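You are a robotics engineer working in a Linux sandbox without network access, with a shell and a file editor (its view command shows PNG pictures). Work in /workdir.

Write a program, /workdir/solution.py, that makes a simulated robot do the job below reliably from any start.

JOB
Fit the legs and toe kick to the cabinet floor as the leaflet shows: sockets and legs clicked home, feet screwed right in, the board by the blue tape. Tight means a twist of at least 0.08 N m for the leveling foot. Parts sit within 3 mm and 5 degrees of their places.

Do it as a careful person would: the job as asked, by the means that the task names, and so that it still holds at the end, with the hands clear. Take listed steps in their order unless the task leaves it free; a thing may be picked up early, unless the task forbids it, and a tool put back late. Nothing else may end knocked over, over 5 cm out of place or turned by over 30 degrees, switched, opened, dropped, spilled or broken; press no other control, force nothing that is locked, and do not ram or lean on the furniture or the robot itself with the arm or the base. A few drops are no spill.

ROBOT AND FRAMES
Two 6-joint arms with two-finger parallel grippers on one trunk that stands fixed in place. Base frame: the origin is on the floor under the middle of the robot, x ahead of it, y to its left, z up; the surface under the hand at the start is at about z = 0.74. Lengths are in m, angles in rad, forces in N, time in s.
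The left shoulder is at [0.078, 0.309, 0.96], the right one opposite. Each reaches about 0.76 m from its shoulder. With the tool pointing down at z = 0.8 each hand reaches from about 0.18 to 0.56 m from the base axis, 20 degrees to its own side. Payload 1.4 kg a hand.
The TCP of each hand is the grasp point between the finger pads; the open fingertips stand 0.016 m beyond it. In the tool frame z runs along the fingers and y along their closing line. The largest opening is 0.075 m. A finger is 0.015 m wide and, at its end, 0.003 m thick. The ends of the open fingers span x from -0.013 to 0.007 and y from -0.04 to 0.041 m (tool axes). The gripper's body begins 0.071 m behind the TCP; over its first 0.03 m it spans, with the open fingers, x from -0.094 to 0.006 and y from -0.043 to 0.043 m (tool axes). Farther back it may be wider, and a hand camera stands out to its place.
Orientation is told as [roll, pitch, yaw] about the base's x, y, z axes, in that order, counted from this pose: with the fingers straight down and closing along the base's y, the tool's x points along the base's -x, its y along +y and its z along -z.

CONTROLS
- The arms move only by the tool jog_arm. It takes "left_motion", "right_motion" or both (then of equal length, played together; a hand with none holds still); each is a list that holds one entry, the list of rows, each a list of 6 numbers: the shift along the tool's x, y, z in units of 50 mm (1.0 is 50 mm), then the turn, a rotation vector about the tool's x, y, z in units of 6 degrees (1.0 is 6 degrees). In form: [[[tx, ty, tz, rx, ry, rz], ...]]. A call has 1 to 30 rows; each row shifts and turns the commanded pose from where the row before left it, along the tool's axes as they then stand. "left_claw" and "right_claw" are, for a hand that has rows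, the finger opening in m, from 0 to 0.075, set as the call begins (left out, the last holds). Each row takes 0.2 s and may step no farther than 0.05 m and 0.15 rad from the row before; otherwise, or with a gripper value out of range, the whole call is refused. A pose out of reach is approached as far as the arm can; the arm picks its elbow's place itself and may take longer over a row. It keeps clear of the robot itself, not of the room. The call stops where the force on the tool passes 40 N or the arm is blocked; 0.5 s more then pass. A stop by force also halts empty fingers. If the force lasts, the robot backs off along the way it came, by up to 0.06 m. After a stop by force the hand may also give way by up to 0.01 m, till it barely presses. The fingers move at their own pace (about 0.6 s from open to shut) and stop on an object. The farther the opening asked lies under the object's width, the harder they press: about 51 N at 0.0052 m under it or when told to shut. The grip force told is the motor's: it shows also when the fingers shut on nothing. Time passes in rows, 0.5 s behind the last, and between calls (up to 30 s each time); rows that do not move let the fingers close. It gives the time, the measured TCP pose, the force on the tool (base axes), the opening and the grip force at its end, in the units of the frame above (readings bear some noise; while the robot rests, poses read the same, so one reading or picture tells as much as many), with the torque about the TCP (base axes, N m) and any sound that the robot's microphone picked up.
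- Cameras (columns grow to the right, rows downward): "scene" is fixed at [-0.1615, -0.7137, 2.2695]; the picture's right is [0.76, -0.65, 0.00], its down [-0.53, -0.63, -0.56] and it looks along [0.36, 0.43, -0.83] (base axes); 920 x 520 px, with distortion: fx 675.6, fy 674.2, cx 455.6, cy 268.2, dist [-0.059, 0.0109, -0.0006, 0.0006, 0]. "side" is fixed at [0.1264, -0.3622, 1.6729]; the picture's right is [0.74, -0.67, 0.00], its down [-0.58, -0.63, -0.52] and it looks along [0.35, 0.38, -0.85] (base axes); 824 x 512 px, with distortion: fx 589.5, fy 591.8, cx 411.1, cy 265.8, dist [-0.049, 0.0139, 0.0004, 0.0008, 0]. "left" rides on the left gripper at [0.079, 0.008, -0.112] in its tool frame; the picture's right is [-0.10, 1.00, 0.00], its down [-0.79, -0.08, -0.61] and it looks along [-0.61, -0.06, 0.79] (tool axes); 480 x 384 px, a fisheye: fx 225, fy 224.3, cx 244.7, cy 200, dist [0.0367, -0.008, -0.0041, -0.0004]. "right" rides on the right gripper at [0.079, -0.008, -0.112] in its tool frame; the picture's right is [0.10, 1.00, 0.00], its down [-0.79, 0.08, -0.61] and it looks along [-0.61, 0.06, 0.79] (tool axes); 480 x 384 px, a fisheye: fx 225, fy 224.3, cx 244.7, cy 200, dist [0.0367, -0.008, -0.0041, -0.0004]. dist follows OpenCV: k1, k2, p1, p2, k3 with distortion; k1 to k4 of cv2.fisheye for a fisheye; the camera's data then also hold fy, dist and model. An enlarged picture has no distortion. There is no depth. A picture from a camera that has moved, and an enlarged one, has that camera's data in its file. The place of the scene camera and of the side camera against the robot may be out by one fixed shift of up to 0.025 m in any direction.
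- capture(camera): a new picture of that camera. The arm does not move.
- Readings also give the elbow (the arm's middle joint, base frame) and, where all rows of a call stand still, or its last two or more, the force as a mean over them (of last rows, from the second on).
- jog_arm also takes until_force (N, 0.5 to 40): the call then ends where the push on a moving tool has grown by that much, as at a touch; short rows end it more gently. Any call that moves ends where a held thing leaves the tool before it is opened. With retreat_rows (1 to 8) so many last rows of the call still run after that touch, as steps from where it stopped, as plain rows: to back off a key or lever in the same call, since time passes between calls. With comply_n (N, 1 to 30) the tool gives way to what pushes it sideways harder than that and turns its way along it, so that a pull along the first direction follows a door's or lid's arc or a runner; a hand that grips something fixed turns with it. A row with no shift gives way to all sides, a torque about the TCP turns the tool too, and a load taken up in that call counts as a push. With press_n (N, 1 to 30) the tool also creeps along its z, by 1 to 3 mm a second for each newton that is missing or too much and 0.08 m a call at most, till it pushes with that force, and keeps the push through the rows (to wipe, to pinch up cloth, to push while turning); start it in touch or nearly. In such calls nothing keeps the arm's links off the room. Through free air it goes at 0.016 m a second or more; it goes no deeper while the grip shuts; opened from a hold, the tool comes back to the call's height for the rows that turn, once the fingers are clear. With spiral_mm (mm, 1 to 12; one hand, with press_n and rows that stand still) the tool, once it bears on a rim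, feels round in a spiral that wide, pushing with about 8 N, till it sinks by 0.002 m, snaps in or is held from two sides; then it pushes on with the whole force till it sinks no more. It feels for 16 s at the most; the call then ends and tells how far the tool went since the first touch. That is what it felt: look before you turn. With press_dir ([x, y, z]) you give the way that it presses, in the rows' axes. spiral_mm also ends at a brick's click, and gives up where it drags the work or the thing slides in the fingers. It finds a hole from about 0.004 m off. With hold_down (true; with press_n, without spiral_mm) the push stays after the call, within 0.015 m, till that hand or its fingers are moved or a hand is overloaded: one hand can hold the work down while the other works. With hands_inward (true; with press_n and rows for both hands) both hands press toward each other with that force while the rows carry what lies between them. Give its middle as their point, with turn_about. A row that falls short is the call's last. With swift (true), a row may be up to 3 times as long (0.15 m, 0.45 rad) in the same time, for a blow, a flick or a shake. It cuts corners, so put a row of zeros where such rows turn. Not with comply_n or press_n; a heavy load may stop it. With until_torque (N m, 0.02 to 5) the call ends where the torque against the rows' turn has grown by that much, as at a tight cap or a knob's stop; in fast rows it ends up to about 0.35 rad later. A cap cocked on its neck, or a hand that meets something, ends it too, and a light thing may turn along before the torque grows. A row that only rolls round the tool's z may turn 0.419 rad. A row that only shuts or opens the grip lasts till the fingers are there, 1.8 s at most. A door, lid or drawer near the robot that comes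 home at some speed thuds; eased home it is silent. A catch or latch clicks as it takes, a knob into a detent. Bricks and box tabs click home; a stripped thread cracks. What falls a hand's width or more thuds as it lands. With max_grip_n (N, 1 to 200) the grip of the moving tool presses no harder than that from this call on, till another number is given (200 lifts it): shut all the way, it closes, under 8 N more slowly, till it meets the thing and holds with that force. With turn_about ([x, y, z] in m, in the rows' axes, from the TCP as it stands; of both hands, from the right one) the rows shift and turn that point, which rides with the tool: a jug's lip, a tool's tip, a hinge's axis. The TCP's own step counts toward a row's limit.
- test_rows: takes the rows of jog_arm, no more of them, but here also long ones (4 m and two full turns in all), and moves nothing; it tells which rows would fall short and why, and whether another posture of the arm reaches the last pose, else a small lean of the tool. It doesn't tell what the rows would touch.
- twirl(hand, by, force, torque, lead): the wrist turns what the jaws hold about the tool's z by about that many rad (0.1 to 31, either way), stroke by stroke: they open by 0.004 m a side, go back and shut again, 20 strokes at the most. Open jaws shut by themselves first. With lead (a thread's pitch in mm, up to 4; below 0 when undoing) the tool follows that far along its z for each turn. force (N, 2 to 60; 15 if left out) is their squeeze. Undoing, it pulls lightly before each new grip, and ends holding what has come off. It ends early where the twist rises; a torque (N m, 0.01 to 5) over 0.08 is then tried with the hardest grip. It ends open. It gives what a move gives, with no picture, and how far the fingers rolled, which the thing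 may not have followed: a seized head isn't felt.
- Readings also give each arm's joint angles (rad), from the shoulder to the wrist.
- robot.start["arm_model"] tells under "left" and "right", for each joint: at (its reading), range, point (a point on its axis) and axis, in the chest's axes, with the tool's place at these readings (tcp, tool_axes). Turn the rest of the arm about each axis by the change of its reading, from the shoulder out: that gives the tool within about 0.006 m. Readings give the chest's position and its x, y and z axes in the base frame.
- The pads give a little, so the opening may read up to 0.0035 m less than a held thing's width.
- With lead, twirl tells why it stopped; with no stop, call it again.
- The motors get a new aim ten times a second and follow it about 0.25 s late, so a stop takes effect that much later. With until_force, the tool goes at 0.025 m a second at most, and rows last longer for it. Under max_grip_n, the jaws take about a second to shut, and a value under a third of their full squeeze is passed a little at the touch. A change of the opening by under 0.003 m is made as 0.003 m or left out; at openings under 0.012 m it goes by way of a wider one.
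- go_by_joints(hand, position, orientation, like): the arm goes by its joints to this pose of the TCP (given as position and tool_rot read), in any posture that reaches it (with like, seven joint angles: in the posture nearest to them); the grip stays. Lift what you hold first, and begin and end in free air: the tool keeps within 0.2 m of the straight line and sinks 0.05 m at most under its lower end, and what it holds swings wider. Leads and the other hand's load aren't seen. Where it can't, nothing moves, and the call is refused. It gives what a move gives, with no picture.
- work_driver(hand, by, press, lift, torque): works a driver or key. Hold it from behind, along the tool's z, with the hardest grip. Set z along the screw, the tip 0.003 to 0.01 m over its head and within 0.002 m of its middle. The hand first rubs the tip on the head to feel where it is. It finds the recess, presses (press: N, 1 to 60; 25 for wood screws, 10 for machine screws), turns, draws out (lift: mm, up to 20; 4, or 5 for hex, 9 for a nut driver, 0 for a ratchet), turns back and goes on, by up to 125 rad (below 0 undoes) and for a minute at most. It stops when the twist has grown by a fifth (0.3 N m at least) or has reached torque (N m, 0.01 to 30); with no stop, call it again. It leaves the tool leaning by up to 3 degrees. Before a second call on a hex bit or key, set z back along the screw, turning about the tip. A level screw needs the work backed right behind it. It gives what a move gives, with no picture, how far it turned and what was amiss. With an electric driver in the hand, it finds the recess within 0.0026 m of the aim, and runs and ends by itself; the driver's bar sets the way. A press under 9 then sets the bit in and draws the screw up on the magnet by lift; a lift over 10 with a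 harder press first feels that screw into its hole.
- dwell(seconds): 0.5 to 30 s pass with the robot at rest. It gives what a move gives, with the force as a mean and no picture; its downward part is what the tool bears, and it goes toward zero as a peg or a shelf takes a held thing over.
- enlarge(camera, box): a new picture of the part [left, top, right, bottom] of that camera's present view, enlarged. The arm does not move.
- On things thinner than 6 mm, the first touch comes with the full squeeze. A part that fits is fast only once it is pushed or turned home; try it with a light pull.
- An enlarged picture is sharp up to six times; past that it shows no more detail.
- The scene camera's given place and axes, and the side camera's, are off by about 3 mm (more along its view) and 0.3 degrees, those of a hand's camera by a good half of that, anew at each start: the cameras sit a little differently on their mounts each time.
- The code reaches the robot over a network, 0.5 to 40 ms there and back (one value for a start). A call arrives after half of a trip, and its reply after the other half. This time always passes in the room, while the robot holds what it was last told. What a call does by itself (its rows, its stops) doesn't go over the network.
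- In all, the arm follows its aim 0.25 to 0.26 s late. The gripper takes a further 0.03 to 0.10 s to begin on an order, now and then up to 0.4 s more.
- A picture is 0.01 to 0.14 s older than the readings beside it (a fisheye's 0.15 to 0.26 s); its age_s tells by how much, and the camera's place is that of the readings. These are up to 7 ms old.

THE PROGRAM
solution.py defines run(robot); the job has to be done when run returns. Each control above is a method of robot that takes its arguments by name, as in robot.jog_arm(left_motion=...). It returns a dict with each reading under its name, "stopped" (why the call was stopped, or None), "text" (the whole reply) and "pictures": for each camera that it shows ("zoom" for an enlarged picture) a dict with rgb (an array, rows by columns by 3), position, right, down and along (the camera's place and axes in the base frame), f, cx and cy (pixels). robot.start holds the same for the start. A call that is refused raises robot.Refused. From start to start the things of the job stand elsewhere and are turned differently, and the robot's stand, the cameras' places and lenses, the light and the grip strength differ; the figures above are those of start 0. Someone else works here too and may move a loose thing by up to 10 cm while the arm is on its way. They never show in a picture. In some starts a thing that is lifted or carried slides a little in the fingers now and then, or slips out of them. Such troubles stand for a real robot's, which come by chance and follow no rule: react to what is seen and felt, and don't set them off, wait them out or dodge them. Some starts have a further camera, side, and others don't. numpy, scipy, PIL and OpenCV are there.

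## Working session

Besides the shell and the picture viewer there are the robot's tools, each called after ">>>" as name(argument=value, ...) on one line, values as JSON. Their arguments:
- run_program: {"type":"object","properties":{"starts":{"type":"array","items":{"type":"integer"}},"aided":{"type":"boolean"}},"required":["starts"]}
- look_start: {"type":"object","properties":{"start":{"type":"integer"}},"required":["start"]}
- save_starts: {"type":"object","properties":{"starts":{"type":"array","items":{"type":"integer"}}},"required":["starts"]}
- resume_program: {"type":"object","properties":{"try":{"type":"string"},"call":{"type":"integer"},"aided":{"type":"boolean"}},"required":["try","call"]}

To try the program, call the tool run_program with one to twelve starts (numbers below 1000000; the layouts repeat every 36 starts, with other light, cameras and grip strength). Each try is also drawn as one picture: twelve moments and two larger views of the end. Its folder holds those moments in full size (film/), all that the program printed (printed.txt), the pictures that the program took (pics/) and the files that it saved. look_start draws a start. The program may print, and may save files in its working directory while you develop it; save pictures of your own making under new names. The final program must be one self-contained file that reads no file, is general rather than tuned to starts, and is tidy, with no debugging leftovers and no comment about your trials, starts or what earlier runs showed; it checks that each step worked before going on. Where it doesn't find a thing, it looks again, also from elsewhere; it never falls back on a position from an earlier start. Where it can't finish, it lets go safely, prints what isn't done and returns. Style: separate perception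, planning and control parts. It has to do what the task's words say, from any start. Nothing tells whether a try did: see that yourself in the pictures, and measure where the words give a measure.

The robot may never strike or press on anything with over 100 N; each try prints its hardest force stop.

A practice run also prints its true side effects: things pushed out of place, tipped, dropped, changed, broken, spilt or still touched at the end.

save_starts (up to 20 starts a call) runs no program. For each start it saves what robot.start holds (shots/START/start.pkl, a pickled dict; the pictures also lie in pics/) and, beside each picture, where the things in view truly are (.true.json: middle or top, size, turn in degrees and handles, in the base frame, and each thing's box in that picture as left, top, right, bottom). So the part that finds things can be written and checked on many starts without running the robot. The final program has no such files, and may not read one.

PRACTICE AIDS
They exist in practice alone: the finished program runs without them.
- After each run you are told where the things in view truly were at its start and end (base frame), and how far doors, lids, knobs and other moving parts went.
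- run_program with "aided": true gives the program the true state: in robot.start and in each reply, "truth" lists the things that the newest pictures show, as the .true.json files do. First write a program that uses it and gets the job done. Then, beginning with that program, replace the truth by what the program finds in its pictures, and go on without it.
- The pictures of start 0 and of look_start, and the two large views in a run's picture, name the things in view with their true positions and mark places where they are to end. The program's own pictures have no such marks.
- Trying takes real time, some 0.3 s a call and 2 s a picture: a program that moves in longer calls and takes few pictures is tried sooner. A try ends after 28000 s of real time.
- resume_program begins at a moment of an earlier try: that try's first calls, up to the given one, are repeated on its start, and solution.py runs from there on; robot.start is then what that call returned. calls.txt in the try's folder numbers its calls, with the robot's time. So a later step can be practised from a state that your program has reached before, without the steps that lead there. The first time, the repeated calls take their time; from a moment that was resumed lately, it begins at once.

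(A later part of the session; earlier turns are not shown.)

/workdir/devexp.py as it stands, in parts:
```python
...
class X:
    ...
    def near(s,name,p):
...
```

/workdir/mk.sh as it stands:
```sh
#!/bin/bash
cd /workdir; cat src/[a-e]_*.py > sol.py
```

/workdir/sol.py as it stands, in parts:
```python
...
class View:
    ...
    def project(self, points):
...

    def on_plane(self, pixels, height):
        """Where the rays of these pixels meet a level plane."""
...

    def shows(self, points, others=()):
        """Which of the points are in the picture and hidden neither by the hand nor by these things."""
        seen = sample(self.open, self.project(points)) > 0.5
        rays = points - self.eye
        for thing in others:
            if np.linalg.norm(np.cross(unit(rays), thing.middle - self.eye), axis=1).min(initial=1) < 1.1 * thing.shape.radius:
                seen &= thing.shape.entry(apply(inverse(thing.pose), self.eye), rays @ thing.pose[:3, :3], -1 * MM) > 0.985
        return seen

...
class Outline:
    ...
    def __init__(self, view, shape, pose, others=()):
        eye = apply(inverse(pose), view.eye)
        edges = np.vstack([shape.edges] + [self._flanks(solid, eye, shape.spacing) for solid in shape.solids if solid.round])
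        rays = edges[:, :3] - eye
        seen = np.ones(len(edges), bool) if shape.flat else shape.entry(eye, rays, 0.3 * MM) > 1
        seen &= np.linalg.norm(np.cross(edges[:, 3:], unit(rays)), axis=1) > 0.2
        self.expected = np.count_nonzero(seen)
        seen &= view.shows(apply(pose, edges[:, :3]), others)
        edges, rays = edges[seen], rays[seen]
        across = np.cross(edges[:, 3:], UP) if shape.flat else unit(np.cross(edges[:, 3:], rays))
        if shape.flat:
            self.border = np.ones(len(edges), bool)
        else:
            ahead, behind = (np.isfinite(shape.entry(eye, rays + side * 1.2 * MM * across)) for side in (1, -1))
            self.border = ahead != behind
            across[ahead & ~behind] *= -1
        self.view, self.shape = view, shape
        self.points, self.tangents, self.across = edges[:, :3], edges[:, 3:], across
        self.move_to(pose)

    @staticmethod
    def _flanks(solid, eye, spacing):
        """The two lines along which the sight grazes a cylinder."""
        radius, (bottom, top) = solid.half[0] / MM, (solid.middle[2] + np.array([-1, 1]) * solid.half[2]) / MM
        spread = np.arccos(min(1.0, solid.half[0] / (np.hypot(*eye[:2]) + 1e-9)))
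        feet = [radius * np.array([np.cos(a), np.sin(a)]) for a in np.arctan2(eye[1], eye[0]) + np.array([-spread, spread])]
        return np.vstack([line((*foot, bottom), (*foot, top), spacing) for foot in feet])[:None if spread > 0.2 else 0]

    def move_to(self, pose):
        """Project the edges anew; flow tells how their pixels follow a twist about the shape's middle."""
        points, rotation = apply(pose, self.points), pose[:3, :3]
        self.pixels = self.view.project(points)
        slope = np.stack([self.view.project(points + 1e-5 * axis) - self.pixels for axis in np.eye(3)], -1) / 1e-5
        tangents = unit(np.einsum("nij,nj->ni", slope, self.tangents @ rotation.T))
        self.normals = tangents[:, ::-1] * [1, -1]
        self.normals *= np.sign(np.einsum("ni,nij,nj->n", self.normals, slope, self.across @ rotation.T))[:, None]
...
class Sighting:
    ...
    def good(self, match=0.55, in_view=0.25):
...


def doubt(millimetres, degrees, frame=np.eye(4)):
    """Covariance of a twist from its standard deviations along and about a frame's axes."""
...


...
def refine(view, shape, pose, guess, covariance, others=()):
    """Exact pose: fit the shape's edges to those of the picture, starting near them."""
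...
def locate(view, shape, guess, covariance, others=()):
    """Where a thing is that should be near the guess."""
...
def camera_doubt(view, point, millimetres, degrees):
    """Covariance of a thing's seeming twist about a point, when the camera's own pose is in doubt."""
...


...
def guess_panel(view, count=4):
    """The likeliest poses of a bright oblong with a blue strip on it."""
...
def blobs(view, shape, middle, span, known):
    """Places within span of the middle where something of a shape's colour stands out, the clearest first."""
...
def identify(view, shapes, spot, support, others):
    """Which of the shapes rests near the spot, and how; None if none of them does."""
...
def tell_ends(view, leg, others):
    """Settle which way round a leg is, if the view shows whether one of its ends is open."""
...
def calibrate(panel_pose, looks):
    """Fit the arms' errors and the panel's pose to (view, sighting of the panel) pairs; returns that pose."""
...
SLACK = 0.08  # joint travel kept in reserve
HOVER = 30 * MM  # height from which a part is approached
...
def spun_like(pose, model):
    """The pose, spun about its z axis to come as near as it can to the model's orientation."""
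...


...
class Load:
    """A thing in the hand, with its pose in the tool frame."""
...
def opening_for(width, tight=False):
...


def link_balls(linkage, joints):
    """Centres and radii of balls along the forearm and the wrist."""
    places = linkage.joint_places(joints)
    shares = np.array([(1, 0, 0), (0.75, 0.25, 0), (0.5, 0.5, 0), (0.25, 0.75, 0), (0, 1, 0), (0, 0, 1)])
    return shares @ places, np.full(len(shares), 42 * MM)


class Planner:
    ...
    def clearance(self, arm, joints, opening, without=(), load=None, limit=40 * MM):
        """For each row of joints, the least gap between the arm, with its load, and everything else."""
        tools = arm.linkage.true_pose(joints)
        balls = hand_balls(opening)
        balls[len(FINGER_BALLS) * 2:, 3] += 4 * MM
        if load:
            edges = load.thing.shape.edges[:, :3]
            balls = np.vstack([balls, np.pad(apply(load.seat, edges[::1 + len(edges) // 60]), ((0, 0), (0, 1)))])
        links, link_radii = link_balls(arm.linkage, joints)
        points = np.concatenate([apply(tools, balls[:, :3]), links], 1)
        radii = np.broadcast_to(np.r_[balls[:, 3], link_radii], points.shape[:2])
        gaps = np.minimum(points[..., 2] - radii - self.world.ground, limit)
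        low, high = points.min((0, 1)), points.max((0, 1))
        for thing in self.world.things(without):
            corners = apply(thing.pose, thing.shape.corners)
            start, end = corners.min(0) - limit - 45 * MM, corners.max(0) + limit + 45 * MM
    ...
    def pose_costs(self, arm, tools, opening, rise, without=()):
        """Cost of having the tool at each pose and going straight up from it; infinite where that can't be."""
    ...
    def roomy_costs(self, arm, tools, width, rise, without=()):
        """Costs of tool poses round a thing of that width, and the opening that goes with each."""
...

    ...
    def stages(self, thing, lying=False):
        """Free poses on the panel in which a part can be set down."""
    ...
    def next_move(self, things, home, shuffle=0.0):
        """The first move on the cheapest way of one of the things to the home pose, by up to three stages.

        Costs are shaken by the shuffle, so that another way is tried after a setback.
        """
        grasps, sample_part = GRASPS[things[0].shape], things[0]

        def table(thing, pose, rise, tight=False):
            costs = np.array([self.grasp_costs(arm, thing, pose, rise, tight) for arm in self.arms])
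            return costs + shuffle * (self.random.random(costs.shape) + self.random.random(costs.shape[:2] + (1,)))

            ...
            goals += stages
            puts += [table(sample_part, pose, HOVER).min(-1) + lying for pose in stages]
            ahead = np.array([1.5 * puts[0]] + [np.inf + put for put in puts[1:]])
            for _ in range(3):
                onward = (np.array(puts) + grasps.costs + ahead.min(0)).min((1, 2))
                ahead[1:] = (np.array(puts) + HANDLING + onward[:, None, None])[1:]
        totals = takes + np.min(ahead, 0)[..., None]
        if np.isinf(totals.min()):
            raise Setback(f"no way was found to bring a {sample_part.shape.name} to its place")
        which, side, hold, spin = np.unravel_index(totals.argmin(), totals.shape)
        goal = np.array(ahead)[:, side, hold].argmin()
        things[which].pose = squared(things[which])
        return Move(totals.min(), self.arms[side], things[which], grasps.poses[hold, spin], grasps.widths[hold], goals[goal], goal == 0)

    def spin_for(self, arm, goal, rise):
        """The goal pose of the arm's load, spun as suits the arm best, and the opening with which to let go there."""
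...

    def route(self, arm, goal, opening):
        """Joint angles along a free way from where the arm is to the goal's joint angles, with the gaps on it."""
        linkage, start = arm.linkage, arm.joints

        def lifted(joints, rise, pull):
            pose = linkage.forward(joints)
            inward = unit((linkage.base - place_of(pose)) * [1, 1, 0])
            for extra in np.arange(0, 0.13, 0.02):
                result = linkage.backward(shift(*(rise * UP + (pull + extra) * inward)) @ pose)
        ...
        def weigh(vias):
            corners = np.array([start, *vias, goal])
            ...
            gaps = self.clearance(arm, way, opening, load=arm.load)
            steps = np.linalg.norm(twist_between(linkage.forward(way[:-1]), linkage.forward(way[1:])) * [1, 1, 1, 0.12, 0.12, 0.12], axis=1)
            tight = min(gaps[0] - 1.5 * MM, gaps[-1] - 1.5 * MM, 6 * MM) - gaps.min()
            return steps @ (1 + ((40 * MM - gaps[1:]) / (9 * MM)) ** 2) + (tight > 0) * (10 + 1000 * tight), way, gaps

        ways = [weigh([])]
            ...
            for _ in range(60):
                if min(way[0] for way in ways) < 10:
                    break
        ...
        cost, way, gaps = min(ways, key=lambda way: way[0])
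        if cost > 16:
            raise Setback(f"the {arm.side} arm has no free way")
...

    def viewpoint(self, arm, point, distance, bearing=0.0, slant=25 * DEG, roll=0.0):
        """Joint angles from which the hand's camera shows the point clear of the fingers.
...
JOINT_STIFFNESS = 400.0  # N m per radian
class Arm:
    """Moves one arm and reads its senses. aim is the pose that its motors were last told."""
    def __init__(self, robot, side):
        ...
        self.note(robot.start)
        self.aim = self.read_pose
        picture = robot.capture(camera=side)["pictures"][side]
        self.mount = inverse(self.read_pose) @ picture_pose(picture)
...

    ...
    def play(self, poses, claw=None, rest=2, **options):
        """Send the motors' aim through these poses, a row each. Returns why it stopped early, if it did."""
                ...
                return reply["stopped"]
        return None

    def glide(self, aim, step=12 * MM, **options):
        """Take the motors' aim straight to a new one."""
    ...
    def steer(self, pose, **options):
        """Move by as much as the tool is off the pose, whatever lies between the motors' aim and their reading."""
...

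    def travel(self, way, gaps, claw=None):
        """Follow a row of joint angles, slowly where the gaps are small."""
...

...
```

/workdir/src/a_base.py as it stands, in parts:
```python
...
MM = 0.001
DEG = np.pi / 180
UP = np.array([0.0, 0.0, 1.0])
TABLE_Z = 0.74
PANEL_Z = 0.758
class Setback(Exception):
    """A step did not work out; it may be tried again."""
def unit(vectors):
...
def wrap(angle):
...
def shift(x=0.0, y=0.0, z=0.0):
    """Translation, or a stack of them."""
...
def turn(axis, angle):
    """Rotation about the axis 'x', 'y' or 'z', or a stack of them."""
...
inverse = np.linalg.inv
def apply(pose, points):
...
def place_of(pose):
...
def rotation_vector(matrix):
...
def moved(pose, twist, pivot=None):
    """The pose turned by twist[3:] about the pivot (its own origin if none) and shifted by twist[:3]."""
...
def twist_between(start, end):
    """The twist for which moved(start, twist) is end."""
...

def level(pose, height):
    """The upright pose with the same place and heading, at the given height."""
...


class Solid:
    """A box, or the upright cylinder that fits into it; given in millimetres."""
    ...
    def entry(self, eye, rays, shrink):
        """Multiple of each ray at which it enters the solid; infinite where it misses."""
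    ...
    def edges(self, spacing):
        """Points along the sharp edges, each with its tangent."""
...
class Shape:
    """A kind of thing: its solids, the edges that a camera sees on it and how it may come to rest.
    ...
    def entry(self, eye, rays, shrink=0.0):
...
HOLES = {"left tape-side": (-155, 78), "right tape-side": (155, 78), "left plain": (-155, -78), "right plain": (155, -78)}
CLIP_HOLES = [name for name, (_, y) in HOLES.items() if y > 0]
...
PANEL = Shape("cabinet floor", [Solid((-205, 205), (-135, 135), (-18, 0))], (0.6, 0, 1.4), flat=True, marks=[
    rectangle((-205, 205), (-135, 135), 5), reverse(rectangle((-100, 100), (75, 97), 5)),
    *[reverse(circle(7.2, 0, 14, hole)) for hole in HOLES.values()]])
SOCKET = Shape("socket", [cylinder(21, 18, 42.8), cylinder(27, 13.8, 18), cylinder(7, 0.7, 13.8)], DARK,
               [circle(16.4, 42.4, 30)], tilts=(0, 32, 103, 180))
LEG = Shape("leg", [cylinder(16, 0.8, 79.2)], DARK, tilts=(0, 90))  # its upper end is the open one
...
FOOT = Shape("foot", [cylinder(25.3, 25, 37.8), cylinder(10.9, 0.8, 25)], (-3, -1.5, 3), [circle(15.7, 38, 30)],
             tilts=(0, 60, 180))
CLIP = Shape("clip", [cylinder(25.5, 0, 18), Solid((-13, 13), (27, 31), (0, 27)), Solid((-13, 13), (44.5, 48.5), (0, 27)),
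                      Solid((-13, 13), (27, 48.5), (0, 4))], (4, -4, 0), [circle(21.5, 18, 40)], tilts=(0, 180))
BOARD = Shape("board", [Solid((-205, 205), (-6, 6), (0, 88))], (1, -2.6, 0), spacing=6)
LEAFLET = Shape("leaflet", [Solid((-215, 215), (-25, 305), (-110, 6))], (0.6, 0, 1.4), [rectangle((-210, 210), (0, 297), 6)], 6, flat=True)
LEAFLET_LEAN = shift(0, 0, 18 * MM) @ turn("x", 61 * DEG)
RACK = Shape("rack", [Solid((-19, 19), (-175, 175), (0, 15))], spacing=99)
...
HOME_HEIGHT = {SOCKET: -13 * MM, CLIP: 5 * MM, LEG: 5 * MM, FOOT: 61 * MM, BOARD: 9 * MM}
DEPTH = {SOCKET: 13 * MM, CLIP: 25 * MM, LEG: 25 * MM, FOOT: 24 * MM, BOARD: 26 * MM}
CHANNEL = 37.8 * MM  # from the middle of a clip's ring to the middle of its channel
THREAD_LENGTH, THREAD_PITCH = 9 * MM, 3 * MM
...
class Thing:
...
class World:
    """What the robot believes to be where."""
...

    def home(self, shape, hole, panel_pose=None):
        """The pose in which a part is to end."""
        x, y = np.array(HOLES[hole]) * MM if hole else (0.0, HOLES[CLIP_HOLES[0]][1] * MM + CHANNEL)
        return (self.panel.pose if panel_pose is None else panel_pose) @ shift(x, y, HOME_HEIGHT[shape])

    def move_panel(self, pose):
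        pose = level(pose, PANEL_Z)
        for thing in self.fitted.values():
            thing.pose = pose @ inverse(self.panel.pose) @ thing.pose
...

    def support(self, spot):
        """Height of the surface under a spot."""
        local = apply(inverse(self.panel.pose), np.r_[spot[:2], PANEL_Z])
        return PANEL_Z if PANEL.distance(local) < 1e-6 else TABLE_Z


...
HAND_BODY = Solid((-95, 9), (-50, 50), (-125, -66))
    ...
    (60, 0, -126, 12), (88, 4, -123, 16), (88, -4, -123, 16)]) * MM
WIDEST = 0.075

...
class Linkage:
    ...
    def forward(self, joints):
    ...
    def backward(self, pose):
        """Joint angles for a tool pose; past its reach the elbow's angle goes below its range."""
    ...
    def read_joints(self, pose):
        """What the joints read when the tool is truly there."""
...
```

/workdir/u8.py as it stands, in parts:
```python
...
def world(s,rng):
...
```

```bash
cd /workdir && python - <<'E'
s=open('src/a_base.py').read()
s=s.replace('''        pose = level(pose, PANEL_Z)
        for thing in self.fitted''','''        for thing in self.fitted''')
s=s.replace('''        local = apply(inverse(self.panel.pose), np.r_[spot[:2], PANEL_Z])
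''','''        local = apply(inverse(level(self.panel.pose, PANEL_Z)), np.r_[spot[:2], PANEL_Z])
''')
s=s.replace('''    def home(self, shape, hole, panel_pose=None):''','''    def missing(self, shape):
        """How many parts of a shape are not accounted for."""
        return len(PLACES[shape]) - sum(thing.shape is shape for thing in self.things())

    def home(self, shape, hole):''').replace("(self.panel.pose if panel_pose is None else panel_pose) @ shift(x, y","self.panel.pose @ shift(x, y")
s=s.replace("CHANNEL = 37.8","PLACES = {SOCKET: list(HOLES), CLIP: CLIP_HOLES, LEG: list(HOLES), FOOT: list(HOLES), BOARD: [None]}  # in the leaflet's order\nRECEIVER = {CLIP: SOCKET, LEG: SOCKET, FOOT: LEG}\nCHANNEL = 37.8")
s=s.replace('''def level(pose, height):''','''def lean_of(pose, other=np.eye(4)):
    """The angle between the z axes of two poses."""
    return np.arccos(np.clip(pose[:3, 2] @ other[:3, 2], -1, 1))


def level(pose, height):''')
open('src/a_base.py','w').write(s)
s=open('src/b_see.py').read()
s=s.replace('''    def shows(self, points, others=()):
        """Which of the points are in the picture and hidden neither by the hand nor by these things."""''','''    def shows(self, points, others=(), tint=None):
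        """Which points are in the picture, not hidden by the hand or the others, and not seen against that tint."""''')
s=s.replace('''                seen &= thing.shape.entry(apply(inverse(thing.pose), self.eye), rays @ thing.pose[:3, :3], -1 * MM) > 0.985
''','''                entry = thing.shape.entry(apply(inverse(thing.pose), self.eye), rays @ thing.pose[:3, :3], -1 * MM)
                seen &= entry > (9.0 if np.array_equal(thing.shape.tint, tint) else 0.985)
''').replace("view.shows(apply(pose, edges[:, :3]), others)","view.shows(apply(pose, edges[:, :3]), others, shape.tint)")
s+='''

def find_rack(panel, sockets):
    """The pose of the strip in which the sockets stand: along the line that most of them are on, beside the panel."""
    spots = [apply(inverse(panel.pose), thing.middle)[:2] for thing in sockets if lean_of(thing.pose) < 0.1]
    best = 0, None
    for first, second in itertools.permutations([spot for spot in spots if abs(spot[0]) < 0.3], 2):
        along = unit(second - first)
        votes = sum(abs((spot - first) @ [along[1], -along[0]]) < 4 * MM for spot in spots)
        if along[1] > np.cos(9 * DEG) and votes > best[0]:
            middle = first + along * (25 * MM - first[1])
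            best = votes, level(panel.pose @ shift(*middle) @ turn("z", -np.arcsin(along[0])), TABLE_Z)
    return best[1]
'''
open('src/b_see.py','w').write(s)
s=open('src/c_plan.py').read()
s=s.replace("len(edges) // 60]","len(edges) // 150]")
s=s.replace('''    def route(self''','''    @staticmethod
    def above(arm, tool, rise):
        """The tool's pose, raised by as much of the rise as the arm can."""
        poses = shift(0, 0, np.linspace(0, rise, 12)) @ tool
        slack = arm.linkage.slack(arm.linkage.read_joints(poses))
        return poses[np.flatnonzero(slack >= min(SLACK / 2, slack[0]))[-1]]

    def route(self''')
s=s.replace("gaps[0] - 1.5 * MM, gaps[-1] - 1.5 * MM, 6 * MM","gaps[0] - 1.5 * MM, gaps[-1] - 1.5 * MM, 5 * MM")
s=s.replace('''            return steps @ (1 + ((40 * MM - gaps[1:]) / (9 * MM)) ** 2) + (tight > 0) * (10 + 1000 * tight), way, gaps
''','''            return steps @ (1 + ((40 * MM - gaps[1:]) / (9 * MM)) ** 2) + (tight > 0) * (20 + 1000 * tight), way, gaps
''').replace("for way in ways) < 10:","for way in ways) < 20:").replace("if cost > 16:","if cost > 30:")
s=s.replace("def link_balls",'''PARKED = np.array([-1.0, -0.15, 1.8, 1.25, np.pi / 2, 0.0])


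def link_balls''')
open('src/c_plan.py','w').write(s)
s=open('src/d_act.py').read()
s=s.replace('''        self.aim = self.read_pose
        picture''','''        self.aim, self.lag, self.idle_force = self.read_pose, np.zeros(6), self.force
        picture''')
s=s.replace('''    def travel(self''','''    def tare(self):
        """Take note of the force and of the motors' lag while the tool touches nothing."""
        self.lag, self.idle_force = twist_between(self.read_pose, self.aim), self.force

    def press(self, force, point, down=-UP):
        """Raise the push on a point that the hand bears on, step by step, to that force."""
        for _ in range(12):
            lacking = force + (self.force - self.idle_force) @ down
            if lacking < 1.5:
                return
            push = min(lacking, 9.0) * down
            jacobian = self.linkage.jacobian(self.joints)
            give = jacobian @ jacobian.T @ np.r_[push, np.cross(point - place_of(self.pose), push)] / JOINT_STIFFNESS
            if self.glide(moved(self.aim, give), step=2.5 * MM):
                return

    def relax(self):
        """Take the push off whatever the hand bears on."""
        for _ in range(2):
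            self.glide(moved(self.read_pose, self.lag), step=4 * MM, rest=0)

    def feel_for_hole(self, down):
        """Search in a spiral for the hole on whose rim the held part bears."""
        self.play([], press_n=12, spiral_mm=5, press_dir=(self.pose[:3, :3].T @ down).tolist())
        self.aim = self.read_pose

    def grip(self, force=200):
        self.play([], claw=0.0, rest=4, max_grip_n=force)

    def holds(self, width):
        return -4.5 * MM < self.width - width < 3 * MM

    def body(self):
        """The arm as things that may stand in the other camera's way."""
        links = link_balls(self.linkage, self.joints)[0]
        return [Thing(HAND, self.pose)] + [Thing(LINK, shift(*centre)) for centre in links]

    def travel(self''')
open('src/d_act.py','w').write(s)
s=open('src/a_base.py').read()
s=s.replace("WIDEST = 0.075",'''HAND = Shape("hand", [HAND_BODY, Solid((-40, 9), (-18, 18), (-66, 16)), Solid((-85, 105), (-30, 30), (-170, -100))], spacing=99)
LINK = Shape("link", [Solid((-42, 42), (-42, 42), (-42, 42))], spacing=99)
WIDEST = 0.075''')
open('src/a_base.py','w').write(s)
E
cat > src/e_job.py <<'E'


class Scout:
    """Moves the arms through free air and keeps the world model true with their cameras."""

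    # Spots to look at, in the panel's frame, and the kinds of part that are laid out there.
    PART_SPOTS = [((-0.33, -0.04), (SOCKET, LEG)), ((-0.33, 0.18), (SOCKET, LEG)), ((0.35, -0.04), (FOOT, CLIP)), ((0.35, 0.18), (FOOT, CLIP))]
    # Looks that show an arm's errors: place along the panel, distance, and bearing, slant and roll in degrees.
    TRIAL_LOOKS = [(0.05, 0.42, 0, 30, 0), (0.1, 0.33, 35, 25, -35), (0.1, 0.33, -35, 25, 35), (0.12, 0.3, 0, 55, 0),
                   (0.1, 0.3, 20, 10, 70), (0.1, 0.3, -20, 10, -70), (0.14, 0.26, 0, 15, 0), (0.24, 0.3, 0, 35, 0)]

    def __init__(self, world, arms, planner):
        self.world, self.arms, self.planner = world, arms, planner

    def park(self, arm):
        if np.abs(arm.joints - PARKED).max() > 0.1:
            arm.travel(*self.planner.route(arm, PARKED, arm.width))

    def go(self, arm, joints, claw=None, alone=True):
        """Bring an arm to these joint angles; the other one first gets out of the way."""
        if self.world.panel:
            self.world.move_panel(level(self.world.panel.pose, PANEL_Z))
        for other in self.arms:
            if alone and other is not arm and not other.load:
                self.park(other)
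        arm.travel(*self.planner.route(arm, joints, max(arm.width, claw or 0)), claw)

    def look_at(self, point, distance, arms=None, **wishes):
        """Bring the best placed free hand's camera to bear on a point; returns the arm and its view, or None twice."""
        choices = [(*self.planner.viewpoint(arm, point, distance, **wishes), arm) for arm in arms or self.arms if not arm.load]
        _, joints, arm = min(choices, key=lambda choice: choice[0])
        if joints is None:
            return None, None
        self.go(arm, joints, WIDEST)
        return arm, arm.view()

    def on_panel(self, x, y, z=0.0):
        return apply(self.world.panel.pose, np.array([x, y, z]))

    # ---------------------------------------------------------------- the panel

    def find_panel(self):
        """Look over the table until the panel shows; returns the view and the sighting."""
        for slant, spot, arm in itertools.product((25, 40), [(0.42, 0.15), (0.42, -0.05), (0.42, 0.35)], self.arms):
            view = None if arm.load else self.look_at(np.r_[spot, PANEL_Z], 0.5, [arm], slant=slant * DEG)[1]
            if view:
                sightings = [locate(view, PANEL, guess, camera_doubt(view, place_of(guess), 15, 3) + doubt(8, 1.5))
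                             for guess in guess_panel(view)]
                best = max(sightings, key=lambda sighting: sighting.match * sighting.in_view)
                if best.good(0.6 if self.world.fitted else 0.7, 0.45):
                    return view, best
        raise Setback("the cabinet floor is not to be seen")

    def learn_arms(self):
        """Find the panel, and learn from looks at it where each hand truly is."""
        looks = [self.find_panel()]
        panel = self.world.panel = Thing(PANEL, calibrate(looks[0][1].pose, looks))
        self.guard_leaflet(panel.pose @ shift(0, 0.16, 0))
        for arm in sorted(self.arms, key=lambda arm: arm.linkage is not looks[0][0].linkage):
            side = np.sign(apply(inverse(panel.pose), arm.linkage.base)[0])
            for along, distance, *angles in self.TRIAL_LOOKS:
                wishes = dict(zip(("bearing", "slant", "roll"), np.array(angles) * DEG))
                view = self.look_at(self.on_panel(side * along, 0), distance, [arm], **wishes)[1]
                if view:
                    known = sum(seen.linkage is arm.linkage for seen, _ in looks)
                    unsure = camera_doubt(view, place_of(panel.pose), *((18, 4), (12, 2.5), (7, 1.5))[min(known, 2)])
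                    sighting = locate(view, PANEL, panel.pose, unsure)
                    if sighting.good(0.7, 0.3):
                        looks.append((view, sighting))
                        panel.pose = calibrate(panel.pose, looks)
            if sum(view.linkage is arm.linkage for view, _ in looks) < 3:
                raise Setback(f"the {arm.side} hand has too poor a view of the cabinet floor")

    def in_the_way(self, arm, without=()):
        """The things that may hide something from an arm's camera."""
        for other in self.arms:
            if other.load:
                other.load.thing.pose = other.pose @ other.load.seat
        things = self.world.things() + [other.load.thing for other in self.arms if other.load]
        things += [part for other in self.arms if other is not arm for part in other.body()]
        return [thing for thing in things if thing not in without and thing.shape not in (PANEL, RACK, LEAFLET)]

    def sight_panel(self, arm, view):
        """Set the panel, with all that is fitted to it, where this view shows it."""
        guess, others = self.world.panel.pose, self.in_the_way(arm)
        for slide in (3, 14):
            unsure = camera_doubt(view, place_of(guess), 4, 0.8) + doubt((slide, slide, 0.1), (0.1, 0.1, slide / 4))
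            sighting = locate(view, PANEL, guess, unsure, others)
            if sighting.good(0.62, 0.08):
                self.world.move_panel(sighting.pose)
                return sighting
        raise Setback("the cabinet floor is not where it was")

    # ---------------------------------------------------------------- the board and the leaflet

    def guard_leaflet(self, board_pose):
        """Keep the hands out of all the room behind the board in which the leaflet may stand."""
        self.world.fixtures = [thing for thing in self.world.fixtures if thing.shape is not LEAFLET] + [
            Thing(LEAFLET, level(board_pose, TABLE_Z) @ shift(x, 0.045, 0) @ LEAFLET_LEAN) for x in (-0.1, 0.1)]

    def find_board(self):
        """Look for the board behind the panel."""
        self.world.loose = [thing for thing in self.world.loose if thing.shape is not BOARD]
        for distance, slant in ((0.42, 35), (0.5, 50), (0.35, 20)):
            arm, view = self.look_at(self.on_panel(0, 0.2), distance, slant=slant * DEG)
            if view:
                frame, others = level(self.world.panel.pose, TABLE_Z), self.in_the_way(arm)
                for x, y in itertools.product((0, -0.08, 0.08), (0.2, 0.16, 0.25, 0.3)):
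                    guess = frame @ shift(x, y, 0)
                    unsure = camera_doubt(view, place_of(guess), 3, 0.6) + doubt((25, 18, 0.5), (0.5, 0.2, 5), frame)
                    sighting = locate(view, BOARD, guess, unsure, others)
                    if sighting.good(0.62, 0.35):
                        self.world.loose.append(Thing(BOARD, sighting.pose))
                        return self.world.loose[-1]
        raise Setback("the board is not to be seen")

    def find_leaflet(self, board):
        frame = level(board.pose, TABLE_Z)
        self.guard_leaflet(frame)
        view = self.look_at(apply(frame, np.array([0, 0.14, 0.15])), 0.55, slant=65 * DEG)[1]
        if view:
            unsure = doubt((18, 15, 2), (1.5, 0.4, 4), frame)
            best = max((locate(view, LEAFLET, frame @ shift(x, 0.06, 0) @ LEAFLET_LEAN, unsure, [board]) for x in np.arange(-0.1, 0.11, 0.04)),
                       key=lambda sighting: sighting.match * sighting.in_view ** 0.3)
            if best.good(0.55, 0.25):
                self.world.fixtures = [thing for thing in self.world.fixtures if thing.shape is not LEAFLET] + [Thing(LEAFLET, best.pose)]

    # ---------------------------------------------------------------- the small parts

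    def survey(self):
        """Find everything that is laid out on the table."""
        self.find_leaflet(self.find_board())
        for spot, shapes in self.PART_SPOTS:
            self.look_over(self.on_panel(*spot), shapes)
        rack = find_rack(self.world.panel, [thing for thing in self.world.loose if thing.shape is SOCKET])
        if rack is not None:
            self.world.fixtures += [Thing(RACK, rack), Thing(RACK, rack @ shift(RACK_SPAN, 0, 0))]
        self.find_missing()
        self.world.ground = TABLE_Z

    def missing(self):
        held = [arm.load.thing.shape for arm in self.arms if arm.load]
        return [shape for shape in (SOCKET, LEG, FOOT, CLIP) if self.world.missing(shape) > held.count(shape)]

    def find_missing(self, near=None, rounds=2):
        """Look for parts that are not accounted for: first near a spot, then everywhere, and again from other sides."""
        spots = [self.on_panel(x, y) for (x, y), _ in self.PART_SPOTS] + [self.on_panel(x, y) for x in (-0.12, 0.12) for y in (-0.04, 0.18)]
        if near is not None:
            spots = [np.r_[near[:2], PANEL_Z]] + sorted(spots, key=lambda spot: np.linalg.norm(spot - near))
        ground, self.world.ground = self.world.ground, max(self.world.ground, TABLE_Z + 0.06)
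        try:
            for attempt, spot in itertools.product(range(rounds), spots):
                if self.missing():
                    self.look_over(spot, self.missing(), bearing=self.planner.random.uniform(-0.8, 0.8) * (attempt > 0),
                                   slant=(22 + 15 * (attempt % 2)) * DEG)
        finally:
            self.world.ground = ground

    def look_over(self, spot, shapes, **wishes):
        """Enlarge each blot of the right colour round a spot, and note the parts that are found."""
        arm, view = self.look_at(spot, 0.36, **wishes)
        for group in ((SOCKET, LEG), (FOOT,), (CLIP,)) if view else ():
            tried = []
            while len(tried) < 12 and set(group) & set(shapes) & set(self.missing()):
                others = self.in_the_way(arm)
                known = others + [thing for thing in self.world.fixtures if thing.shape is LEAFLET]
                seeds = [seed for seed in blobs(view, group[0], spot, 0.25, known)
                         if self.on_table(seed) and all(np.linalg.norm(seed - old) > 18 * MM for old in tried)]
                if not seeds:
                    break
                tried.append(seeds[0])
                support = self.world.support(seeds[0])
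                seed = view.on_plane(view.project(seeds[0]), support + 22 * MM)
                zoom = arm.view(seed, 0.085)
                thing = identify(zoom, group, seed, support, others)
                if thing and thing.shape in self.missing() and all(np.linalg.norm(thing.middle - other.middle) > 25 * MM for other in others):
                    self.world.loose.append(thing)
                    if not thing.ends_known:
                        tell_ends(zoom, thing, others)

    def on_table(self, point):
        x, y, _ = apply(inverse(self.world.panel.pose), point)
        return -0.56 < x < 0.62 and -0.26 < y < 0.44

    def sight(self, arm, thing, millimetres=4.0):
        """Measure a loose thing anew. If it is gone, strike it off and look for it."""
        others = self.in_the_way(arm, [thing])
        view = arm.view() if thing.shape is BOARD else arm.view(thing.middle, thing.shape.radius + 25 * MM)
        unsure = camera_doubt(view, thing.middle, millimetres, 0.6) + doubt((millimetres, millimetres, 0.5), (0.8, 0.8, millimetres))
        sighting = locate(view, thing.shape, thing.pose, unsure, others)
        if not sighting.good(0.5, 0.1):
            self.world.loose.remove(thing)
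            raise Setback(f"a {thing.shape.name} is not where it was", thing.middle)
        thing.pose = sighting.pose
        if not thing.ends_known:
            tell_ends(view, thing, others)

    def learn_ends(self, leg):
        """Look along a leg until it shows which of its ends is open."""
        axis = leg.pose[:3, 2]
        for aside, slant in itertools.product((0, 25, -25), (50, 35, 65)):
            if not leg.ends_known:
                arm = min(self.arms, key=lambda arm: np.linalg.norm(leg.middle - arm.linkage.base))
                bearing = wrap(2 * (np.arctan2(axis[1], axis[0]) - np.arctan2(*(leg.middle - arm.linkage.base)[1::-1]))) / 2
                if self.look_at(leg.middle, 0.26, [arm], bearing=bearing + aside * DEG, slant=slant * DEG)[1]:
                    self.sight(arm, leg)

    # ---------------------------------------------------------------- the work in hand

    def sight_load(self, arm, view):
        """Measure how the held part sits between the fingers."""
        load = arm.load
        others = self.in_the_way(arm, [load.thing])
        for slide in (1, 3.5):
            unsure = doubt(np.array([2.5, 1.5 / slide, 2.5]) * slide, np.array([1, 4, 1]) * slide, arm.pose) + doubt(0.1, (0.1, 0.1, 4 * slide), load.thing.pose)
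            sighting = locate(view, load.thing.shape, load.thing.pose, unsure, others)
            if sighting.good(0.55, 0.08):
                load.seat = inverse(arm.pose) @ sighting.pose
                load.thing.pose = sighting.pose
                return
        raise Setback(f"the {load.thing.shape.name} in the hand can't be made out")

    def sight_fitted(self, arm, view, thing, lean=1.0, rise=0.3, spin=0.1):
        """Measure a fitted part, which may lean about its hole, stand high or be turned by so many degrees and millimetres."""
        foot = np.r_[thing.middle[:2], self.world.panel.pose[2, 3]]
        lever = np.eye(6)
        lever[:3, 3:] = np.cross(np.eye(3), thing.middle - foot).T
        unsure = lever @ doubt((1, 1, rise), (lean, lean, spin)) @ lever.T + doubt(0.5, 0.05)
        sighting = locate(view, thing.shape, thing.pose, unsure, self.in_the_way(arm, [thing]))
        if sighting.good(0.5, 0.05):
            thing.pose = sighting.pose
        return sighting.good(0.5, 0.05)

    def gauge(self, arm, hole):
        """Measure the held part and what is to take it; returns the part's home as the same camera sees it."""
        shape = arm.load.thing.shape
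        panel = self.sight_panel(arm, arm.view())
        home = self.world.home(shape, hole)
        top, bottom = apply(arm.load.thing.pose, 2 * shape.middle[2] * UP), apply(home, (DEPTH[shape] - 20 * MM) * UP)
        zoom = arm.view((top + bottom) / 2, np.linalg.norm(top - bottom) / 2 + 35 * MM)
        self.sight_load(arm, zoom)
        if shape is SOCKET:
            closer = refine(zoom, PANEL, panel.pose, panel.pose, 4 * panel.covariance, self.in_the_way(arm))
            if closer.good(0.6, 0):
                self.world.move_panel(closer.pose)
            return self.world.home(shape, hole)
        receiver = self.world.fitted[RECEIVER[shape], hole]
        receiver.pose = self.world.home(receiver.shape, hole)
        self.sight_fitted(arm, zoom, receiver)
        return spun_like(receiver.pose @ shift(0, 0, HOME_HEIGHT[shape] - HOME_HEIGHT[receiver.shape]), home)

    def gauge_board(self, arm, watcher):
        """Measure the held board with the other hand's camera and then with the holding hand's own."""
        load = arm.load
        local = inverse(self.world.panel.pose) @ arm.pose @ load.seat
        unsure, seen = doubt((8, 4, 5), (2, 2.5, 1), self.world.panel.pose), False
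        for eye in (watcher, arm):
            view = eye.view(self.on_panel(0, 0.06, 0.03), 0.27) if eye is watcher else eye.view()
            self.sight_panel(eye, view)
            load.seat = inverse(arm.pose) @ self.world.panel.pose @ local
            sighting = locate(view, BOARD, self.world.panel.pose @ local, unsure, self.in_the_way(eye, [load.thing]))
            if sighting.good(0.5, 0.05):
                local, unsure, seen = inverse(self.world.panel.pose) @ sighting.pose, 4 * sighting.covariance + doubt(0.4, 0.1), True
        load.seat = inverse(arm.pose) @ self.world.panel.pose @ local
        if not seen:
            raise Setback("the board in the hand can't be made out")
E
cat > src/f_fit.py <<'E'


class Fitter:
    """The hands' skills. Each checks its result and raises Setback if that is amiss."""

    def __init__(self, world, planner, scout):
        self.world, self.planner, self.scout = world, planner, scout

    # ---------------------------------------------------------------- taking and leaving

    def over(self, arm, tool, thing):
        """The tool's pose, raised until the fingertips clear the top of the thing."""
        top = apply(thing.pose, thing.shape.corners)[:, 2].max()
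        return self.planner.above(arm, tool, max(HOVER, top + 28 * MM - tool[2, 3]))

    def close_in(self, arm, thing, grasp, opening, measure):
        """Bring the open fingers round a thing, measuring it anew on the way."""
        planned = thing.middle
        self.scout.go(arm, arm.linkage.read_joints(self.over(arm, thing.pose @ grasp, thing)), opening)
        for _ in range(6):
            measure()
            goal = thing.pose @ grasp
            if np.linalg.norm(thing.middle - planned) > 25 * MM or arm.linkage.slack(arm.linkage.read_joints(goal)) < -0.05:
                raise Setback(f"the {thing.shape.name} is not where the hand can take it")
            miss = place_of(goal) - place_of(arm.pose)
            if np.linalg.norm(miss) < 1.8 * MM:
                break
            if miss[2] < -10 * MM and np.linalg.norm(miss[:2]) > 3 * MM:
                arm.steer(shift(0, 0, -miss[2]) @ goal, rest=0)
            if arm.steer(goal, step=6 * MM, until_force=10) and arm.pose[2, 3] - goal[2, 3] > 4 * MM:
                raise Setback(f"something is in the fingers' way to the {thing.shape.name}")
        arm.tare()

    def take(self, move):
        arm, thing = move.arm, move.thing
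        opening = self.planner.roomy_costs(arm, (thing.pose @ move.grasp)[None], move.width, HOVER, [thing])[1][0]
        self.close_in(arm, thing, move.grasp, opening, lambda: self.scout.sight(arm, thing))
        arm.grip()
        self.world.loose.remove(thing)
        arm.load = Load(thing, inverse(arm.pose) @ thing.pose, move.width)
        arm.load.seat[1, 3] -= apply(arm.load.seat, thing.shape.middle)[1]
        if not arm.holds(move.width):
            self.let_go(arm, opening)
            raise Setback(f"the fingers missed the {thing.shape.name}", thing.middle)
        arm.steer(self.planner.above(arm, arm.pose, HOVER), step=8 * MM)
        self.check_hold(arm)
        self.scout.sight_load(arm, arm.view(arm.pose[:3] @ arm.load.seat @ np.r_[thing.shape.middle, 1], thing.shape.radius + 15 * MM))
        aside = np.clip(apply(arm.load.seat, thing.shape.middle)[1], -2 * MM, 2 * MM)
        arm.linkage.errors[12] -= aside / 2
        arm.load.seat[1, 3] -= aside / 2

    @staticmethod
    def check_hold(arm):
        if not arm.holds(arm.load.width):
            raise Setback(f"the {arm.load.thing.shape.name} slipped out of the hand")

    def let_go(self, arm, opening):
        """Open the fingers and lift them clear of what they held."""
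        thing = arm.load.thing
        arm.relax()
        thing.pose, arm.load = arm.pose @ arm.load.seat, None
        arm.play([], claw=opening, rest=4)
        arm.steer(self.over(arm, arm.pose, thing), step=8 * MM)

    def carry(self, arm, goal, rise):
        """Bring the load over its goal; returns the goal as spun for the arm, and the opening to let go with."""
        goal, opening = self.planner.spin_for(arm, goal, rise)
        self.scout.go(arm, arm.linkage.read_joints(shift(0, 0, rise) @ goal @ inverse(arm.load.seat)))
        self.check_hold(arm)
        return goal, opening

    def set_down(self, arm, goal):
        """Stand or lay the load on the panel."""
        thing = arm.load.thing
        goal, opening = self.carry(arm, goal, 22 * MM)
        seen_level = inverse(self.world.panel.pose)
        goal = self.scout.sight_panel(arm, arm.view()).pose @ seen_level @ goal
        self.scout.sight_load(arm, arm.view(thing.middle, thing.shape.radius + 15 * MM))
        goal = spun_like(goal, thing.pose) if thing.shape.round else goal
        arm.steer(shift(0, 0, 8 * MM) @ goal @ inverse(arm.load.seat), step=6 * MM)
        arm.tare()
        arm.steer(shift(0, 0, -2.5 * MM) @ goal @ inverse(arm.load.seat), step=1.5 * MM, until_force=3.5)
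        self.let_go(arm, opening)
        self.world.loose.append(thing)
        self.scout.sight(arm, thing)

    def rake(self, thing, arm, tool, draw):
        """Hook a part that is too far to grasp with the shut fingertips, and draw it nearer."""
        hook = inverse(thing.pose) @ tool
        self.scout.go(arm, arm.linkage.read_joints(self.planner.above(arm, tool, 25 * MM)), 0.0)
        for height in (14 * MM, 9 * MM):
            self.scout.sight(arm, thing)
            arm.steer(self.planner.above(arm, thing.pose @ hook, height), step=6 * MM, until_force=8)
        arm.tare()
        arm.steer(shift(0, 0, -4 * MM) @ thing.pose @ hook, step=1.5 * MM, until_force=3)
        arm.steer(shift(*draw) @ arm.pose, step=5 * MM, until_force=15)
        arm.steer(self.planner.above(arm, arm.pose, 40 * MM), step=6 * MM)
        self.world.loose.remove(thing)
        self.scout.find_missing(thing.middle + draw)

    # ---------------------------------------------------------------- putting parts in

    def line_up(self, arm, hole, gaps):
        """Steer the load down by these gaps to just over the mouth of its place; returns its home."""
        load = arm.load
        for gap in gaps + gaps[-1:] * 7:
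            self.check_hold(arm)
            home = self.scout.gauge(arm, hole)
            home = spun_like(home, load.thing.pose) if load.thing.shape.round else home
            wanted = home @ shift(0, 0, DEPTH[load.thing.shape] + gap)
            miss = twist_between(load.thing.pose, wanted)
            if gap == gaps[-1] and np.linalg.norm(miss[:2]) < 0.7 * MM and abs(miss[2]) < 2 * MM and np.linalg.norm(miss[3:]) < 1.5 * DEG:
                break
            tool = wanted @ inverse(load.seat)
            if np.isinf(self.planner.pose_costs(arm, (home @ inverse(load.seat))[None], load.width, 0.0)[0]) and np.linalg.norm(miss[3:]) > 5 * DEG:
                raise Setback(f"the {load.thing.shape.name} has shifted in the hand")
            arm.steer(tool, step=4 * MM, until_force=8)
        return home

    def insert(self, arm, hole):
        """Slide the load into its place, and press it home if it is one that clicks."""
        load, shape = arm.load, arm.load.thing.shape
        _, opening = self.carry(arm, self.world.home(shape, hole), DEPTH[shape] + 18 * MM)
        rest = THREAD_LENGTH if shape is FOOT else 0.0
        arm.heard = ""
        for attempt in range(4):
            home = self.line_up(arm, hole, [9 * MM, 3 * MM][attempt > 0:])
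            down = -home[:3, 2]

            def height():
                return (place_of(home) - place_of(arm.pose @ load.seat)) @ down

            arm.tare()
            arm.steer(shift(*(height() - rest + 2 * MM) * down) @ arm.pose, step=2.5 * MM, until_force=7)
            if height() > DEPTH[shape] - 5 * MM and attempt > 0:
                arm.feel_for_hole(down)
            if height() < DEPTH[shape] - 5 * MM:
                arm.press(33 if shape in (SOCKET, LEG) else 7, place_of(arm.pose @ load.seat), down)
                self.check_hold(arm)
                if "snap" in arm.heard if shape in (SOCKET, LEG) else height() < rest + 3 * MM:
                    self.let_go(arm, opening)
                    load.thing.pose = self.world.home(shape, hole) @ shift(0, 0, rest)
                    self.world.fitted[shape, hole] = load.thing
                    return
            arm.relax()
            arm.steer(shift(*(height() - DEPTH[shape] - 6 * MM) * down) @ arm.pose, step=3 * MM, until_force=12)
        raise Setback(f"the {shape.name} would not go into its place")

    # ---------------------------------------------------------------- screwing

    def foot_height(self, arm, hole):
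        """Measure a fitted foot; returns how far it stands over its home."""
        foot = self.world.fitted[FOOT, hole]
        self.scout.sight_panel(arm, arm.view())
        before = foot.pose
        if not self.scout.sight_fitted(arm, arm.view(foot.middle, 55 * MM), foot, lean=1.2, rise=3):
            raise Setback("the foot to be screwed in can't be made out")
        foot.pose = spun_like(foot.pose, before)
        return apply(inverse(self.world.home(FOOT, hole)), foot.middle)[2] - FOOT.middle[2]

    def stroke(self, arm, foot, angle, push=0.0):
        """Grip the foot, turn it clockwise by the angle, let go and turn the hand back."""
        start, axis = arm.aim, foot.pose[:3, 2]
        arm.tare()
        arm.grip(28 if push else 16)
        if not arm.holds(50.5 * MM):
            raise Setback("the fingers missed the foot")
        if push:
            arm.press(push, foot.middle, -axis)
        pose, lead = arm.pose, 0.0 if push else THREAD_PITCH / (2 * np.pi)
        offset = arm.linkage.backward(arm.aim) - arm.joints

        def aims(angles):
            tools = np.array([moved(pose, np.r_[-lead * turned * axis, -turned * axis], foot.middle) for turned in angles])
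            return arm.linkage.forward(arm.linkage.read_joints(tools) + offset)

        arm.play(aims(np.linspace(0, angle, 2 + int(angle / (7.5 * DEG)))[1:]), rest=0)
        turned = -rotation_vector(arm.pose @ inverse(pose)) @ axis % (2 * np.pi) if angle > 1 else angle
        if push:
            arm.relax()
            offset = arm.linkage.backward(start) - arm.linkage.read_joints(pose)
        arm.play([], claw=opening_for(50.5 * MM), rest=3)
        arm.play([*aims(np.linspace(turned, 0, 2 + int(turned / (10 * DEG)))[1:-1]), start])
        return turned

    def screw(self, hole):
        """Screw a foot in until it sinks no more and its leg turns along."""
        foot = self.world.fitted[FOOT, hole]
        foot.pose = self.world.home(FOOT, hole) @ shift(0, 0, THREAD_LENGTH / 2)
        arm, grasp, sweep = self.planner.stroke(foot)
        heights, turned = [], [0.0]
        self.close_in(arm, foot, grasp, opening_for(50.5 * MM), lambda: self.foot_height(arm, hole))
        whole = 2 * np.pi * THREAD_LENGTH / THREAD_PITCH
        while True:
            heights.append(self.centre(arm, hole, grasp))
            if turned[-1] >= whole + 140 * DEG and heights[-1] < 2.5 * MM:
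                break
            if turned[-1] > 2.5 * whole:
                raise Setback("the foot does not go right in")
            push = 12.0 if turned[-1] + sweep > whole else 0.0
            turned.append(turned[-1] + self.stroke(arm, foot, sweep, push))
        arm.steer(self.over(arm, arm.pose, foot), step=8 * MM)
        return arm, grasp, sweep

    def centre(self, arm, hole, grasp):
        """Centre the open fingers on a fitted foot; returns the foot's height over its home."""
        foot = self.world.fitted[FOOT, hole]
        for _ in range(4):
            height = self.foot_height(arm, hole)
            goal = spun_like(shift(*foot.middle - FOOT.middle) @ level(foot.pose, 0.0) * 0 + foot.pose, foot.pose) @ grasp
            if np.linalg.norm(place_of(goal) - place_of(arm.pose)) < 1.2 * MM:
                break
            arm.steer(goal, step=4 * MM)
        return height
E
cat > src/g_job.py <<'E'


# ======================================================================================
# The job
# ======================================================================================


class Job:
    def __init__(self, robot):
        self.robot, self.world = robot, World()
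        self.arms = [Arm(robot, side) for side in ("left", "right")]
        self.planner = Planner(self.world, self.arms)
        self.scout = Scout(self.world, self.arms, self.planner)
        self.fitter = Fitter(self.world, self.planner, self.scout)

    def far_first(self, holes):
        return sorted(holes, key=lambda hole: -min(np.linalg.norm(place_of(self.world.home(SOCKET, hole)) - arm.linkage.base)
                                                   for arm in self.arms))

    def bring(self, shape, hole, shuffle):
        """Make one move toward having a part of that shape in its place."""
        things = [thing for thing in self.world.loose if thing.shape is shape]
        for thing in things:
            self.scout.learn_ends(thing)
        things = [thing for thing in things if thing.ends_known]
        if not things:
            raise Setback(f"no {shape.name} is at hand")
        self.world.move_panel(level(self.world.panel.pose, PANEL_Z))
        move = self.planner.next_move(things, self.world.home(shape, hole), shuffle)
        if move is None:
            self.fitter.rake(*self.planner.rake(things))
        else:
            self.fitter.take(move)
            if move.final:
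                self.fitter.insert(move.arm, hole)
            else:
                self.fitter.set_down(move.arm, move.goal)
E
sed -i 's/^CHANNEL = 37.8/RACK_SPAN = 536 * MM  # between the two strips in which sockets and feet are laid out\nCHANNEL = 37.8/' src/a_base.py
python - <<'E'
s=open('/workdir/src/c_plan.py').read()
s=s.replace('''            raise Setback(f"no way was found to bring a {sample_part.shape.name} to its place")
''','''            return None
''').replace("by up to three stages.","by up to three stages; None if there is none.")
open('/workdir/src/c_plan.py','w').write(s)
s=open('/workdir/src/f_fit.py').read()
s=s.replace("goal = spun_like(shift(*foot.middle - FOOT.middle) @ level(foot.pose, 0.0) * 0 + foot.pose, foot.pose) @ grasp","goal = foot.pose @ grasp")
open('/workdir/src/f_fit.py','w').write(s)
E
sed -i 's/\[a-e\]/[a-g]/' mk.sh; ./mk.sh; python -c "import sol"; wc -l sol.py
```

```text
1755 sol.py
```

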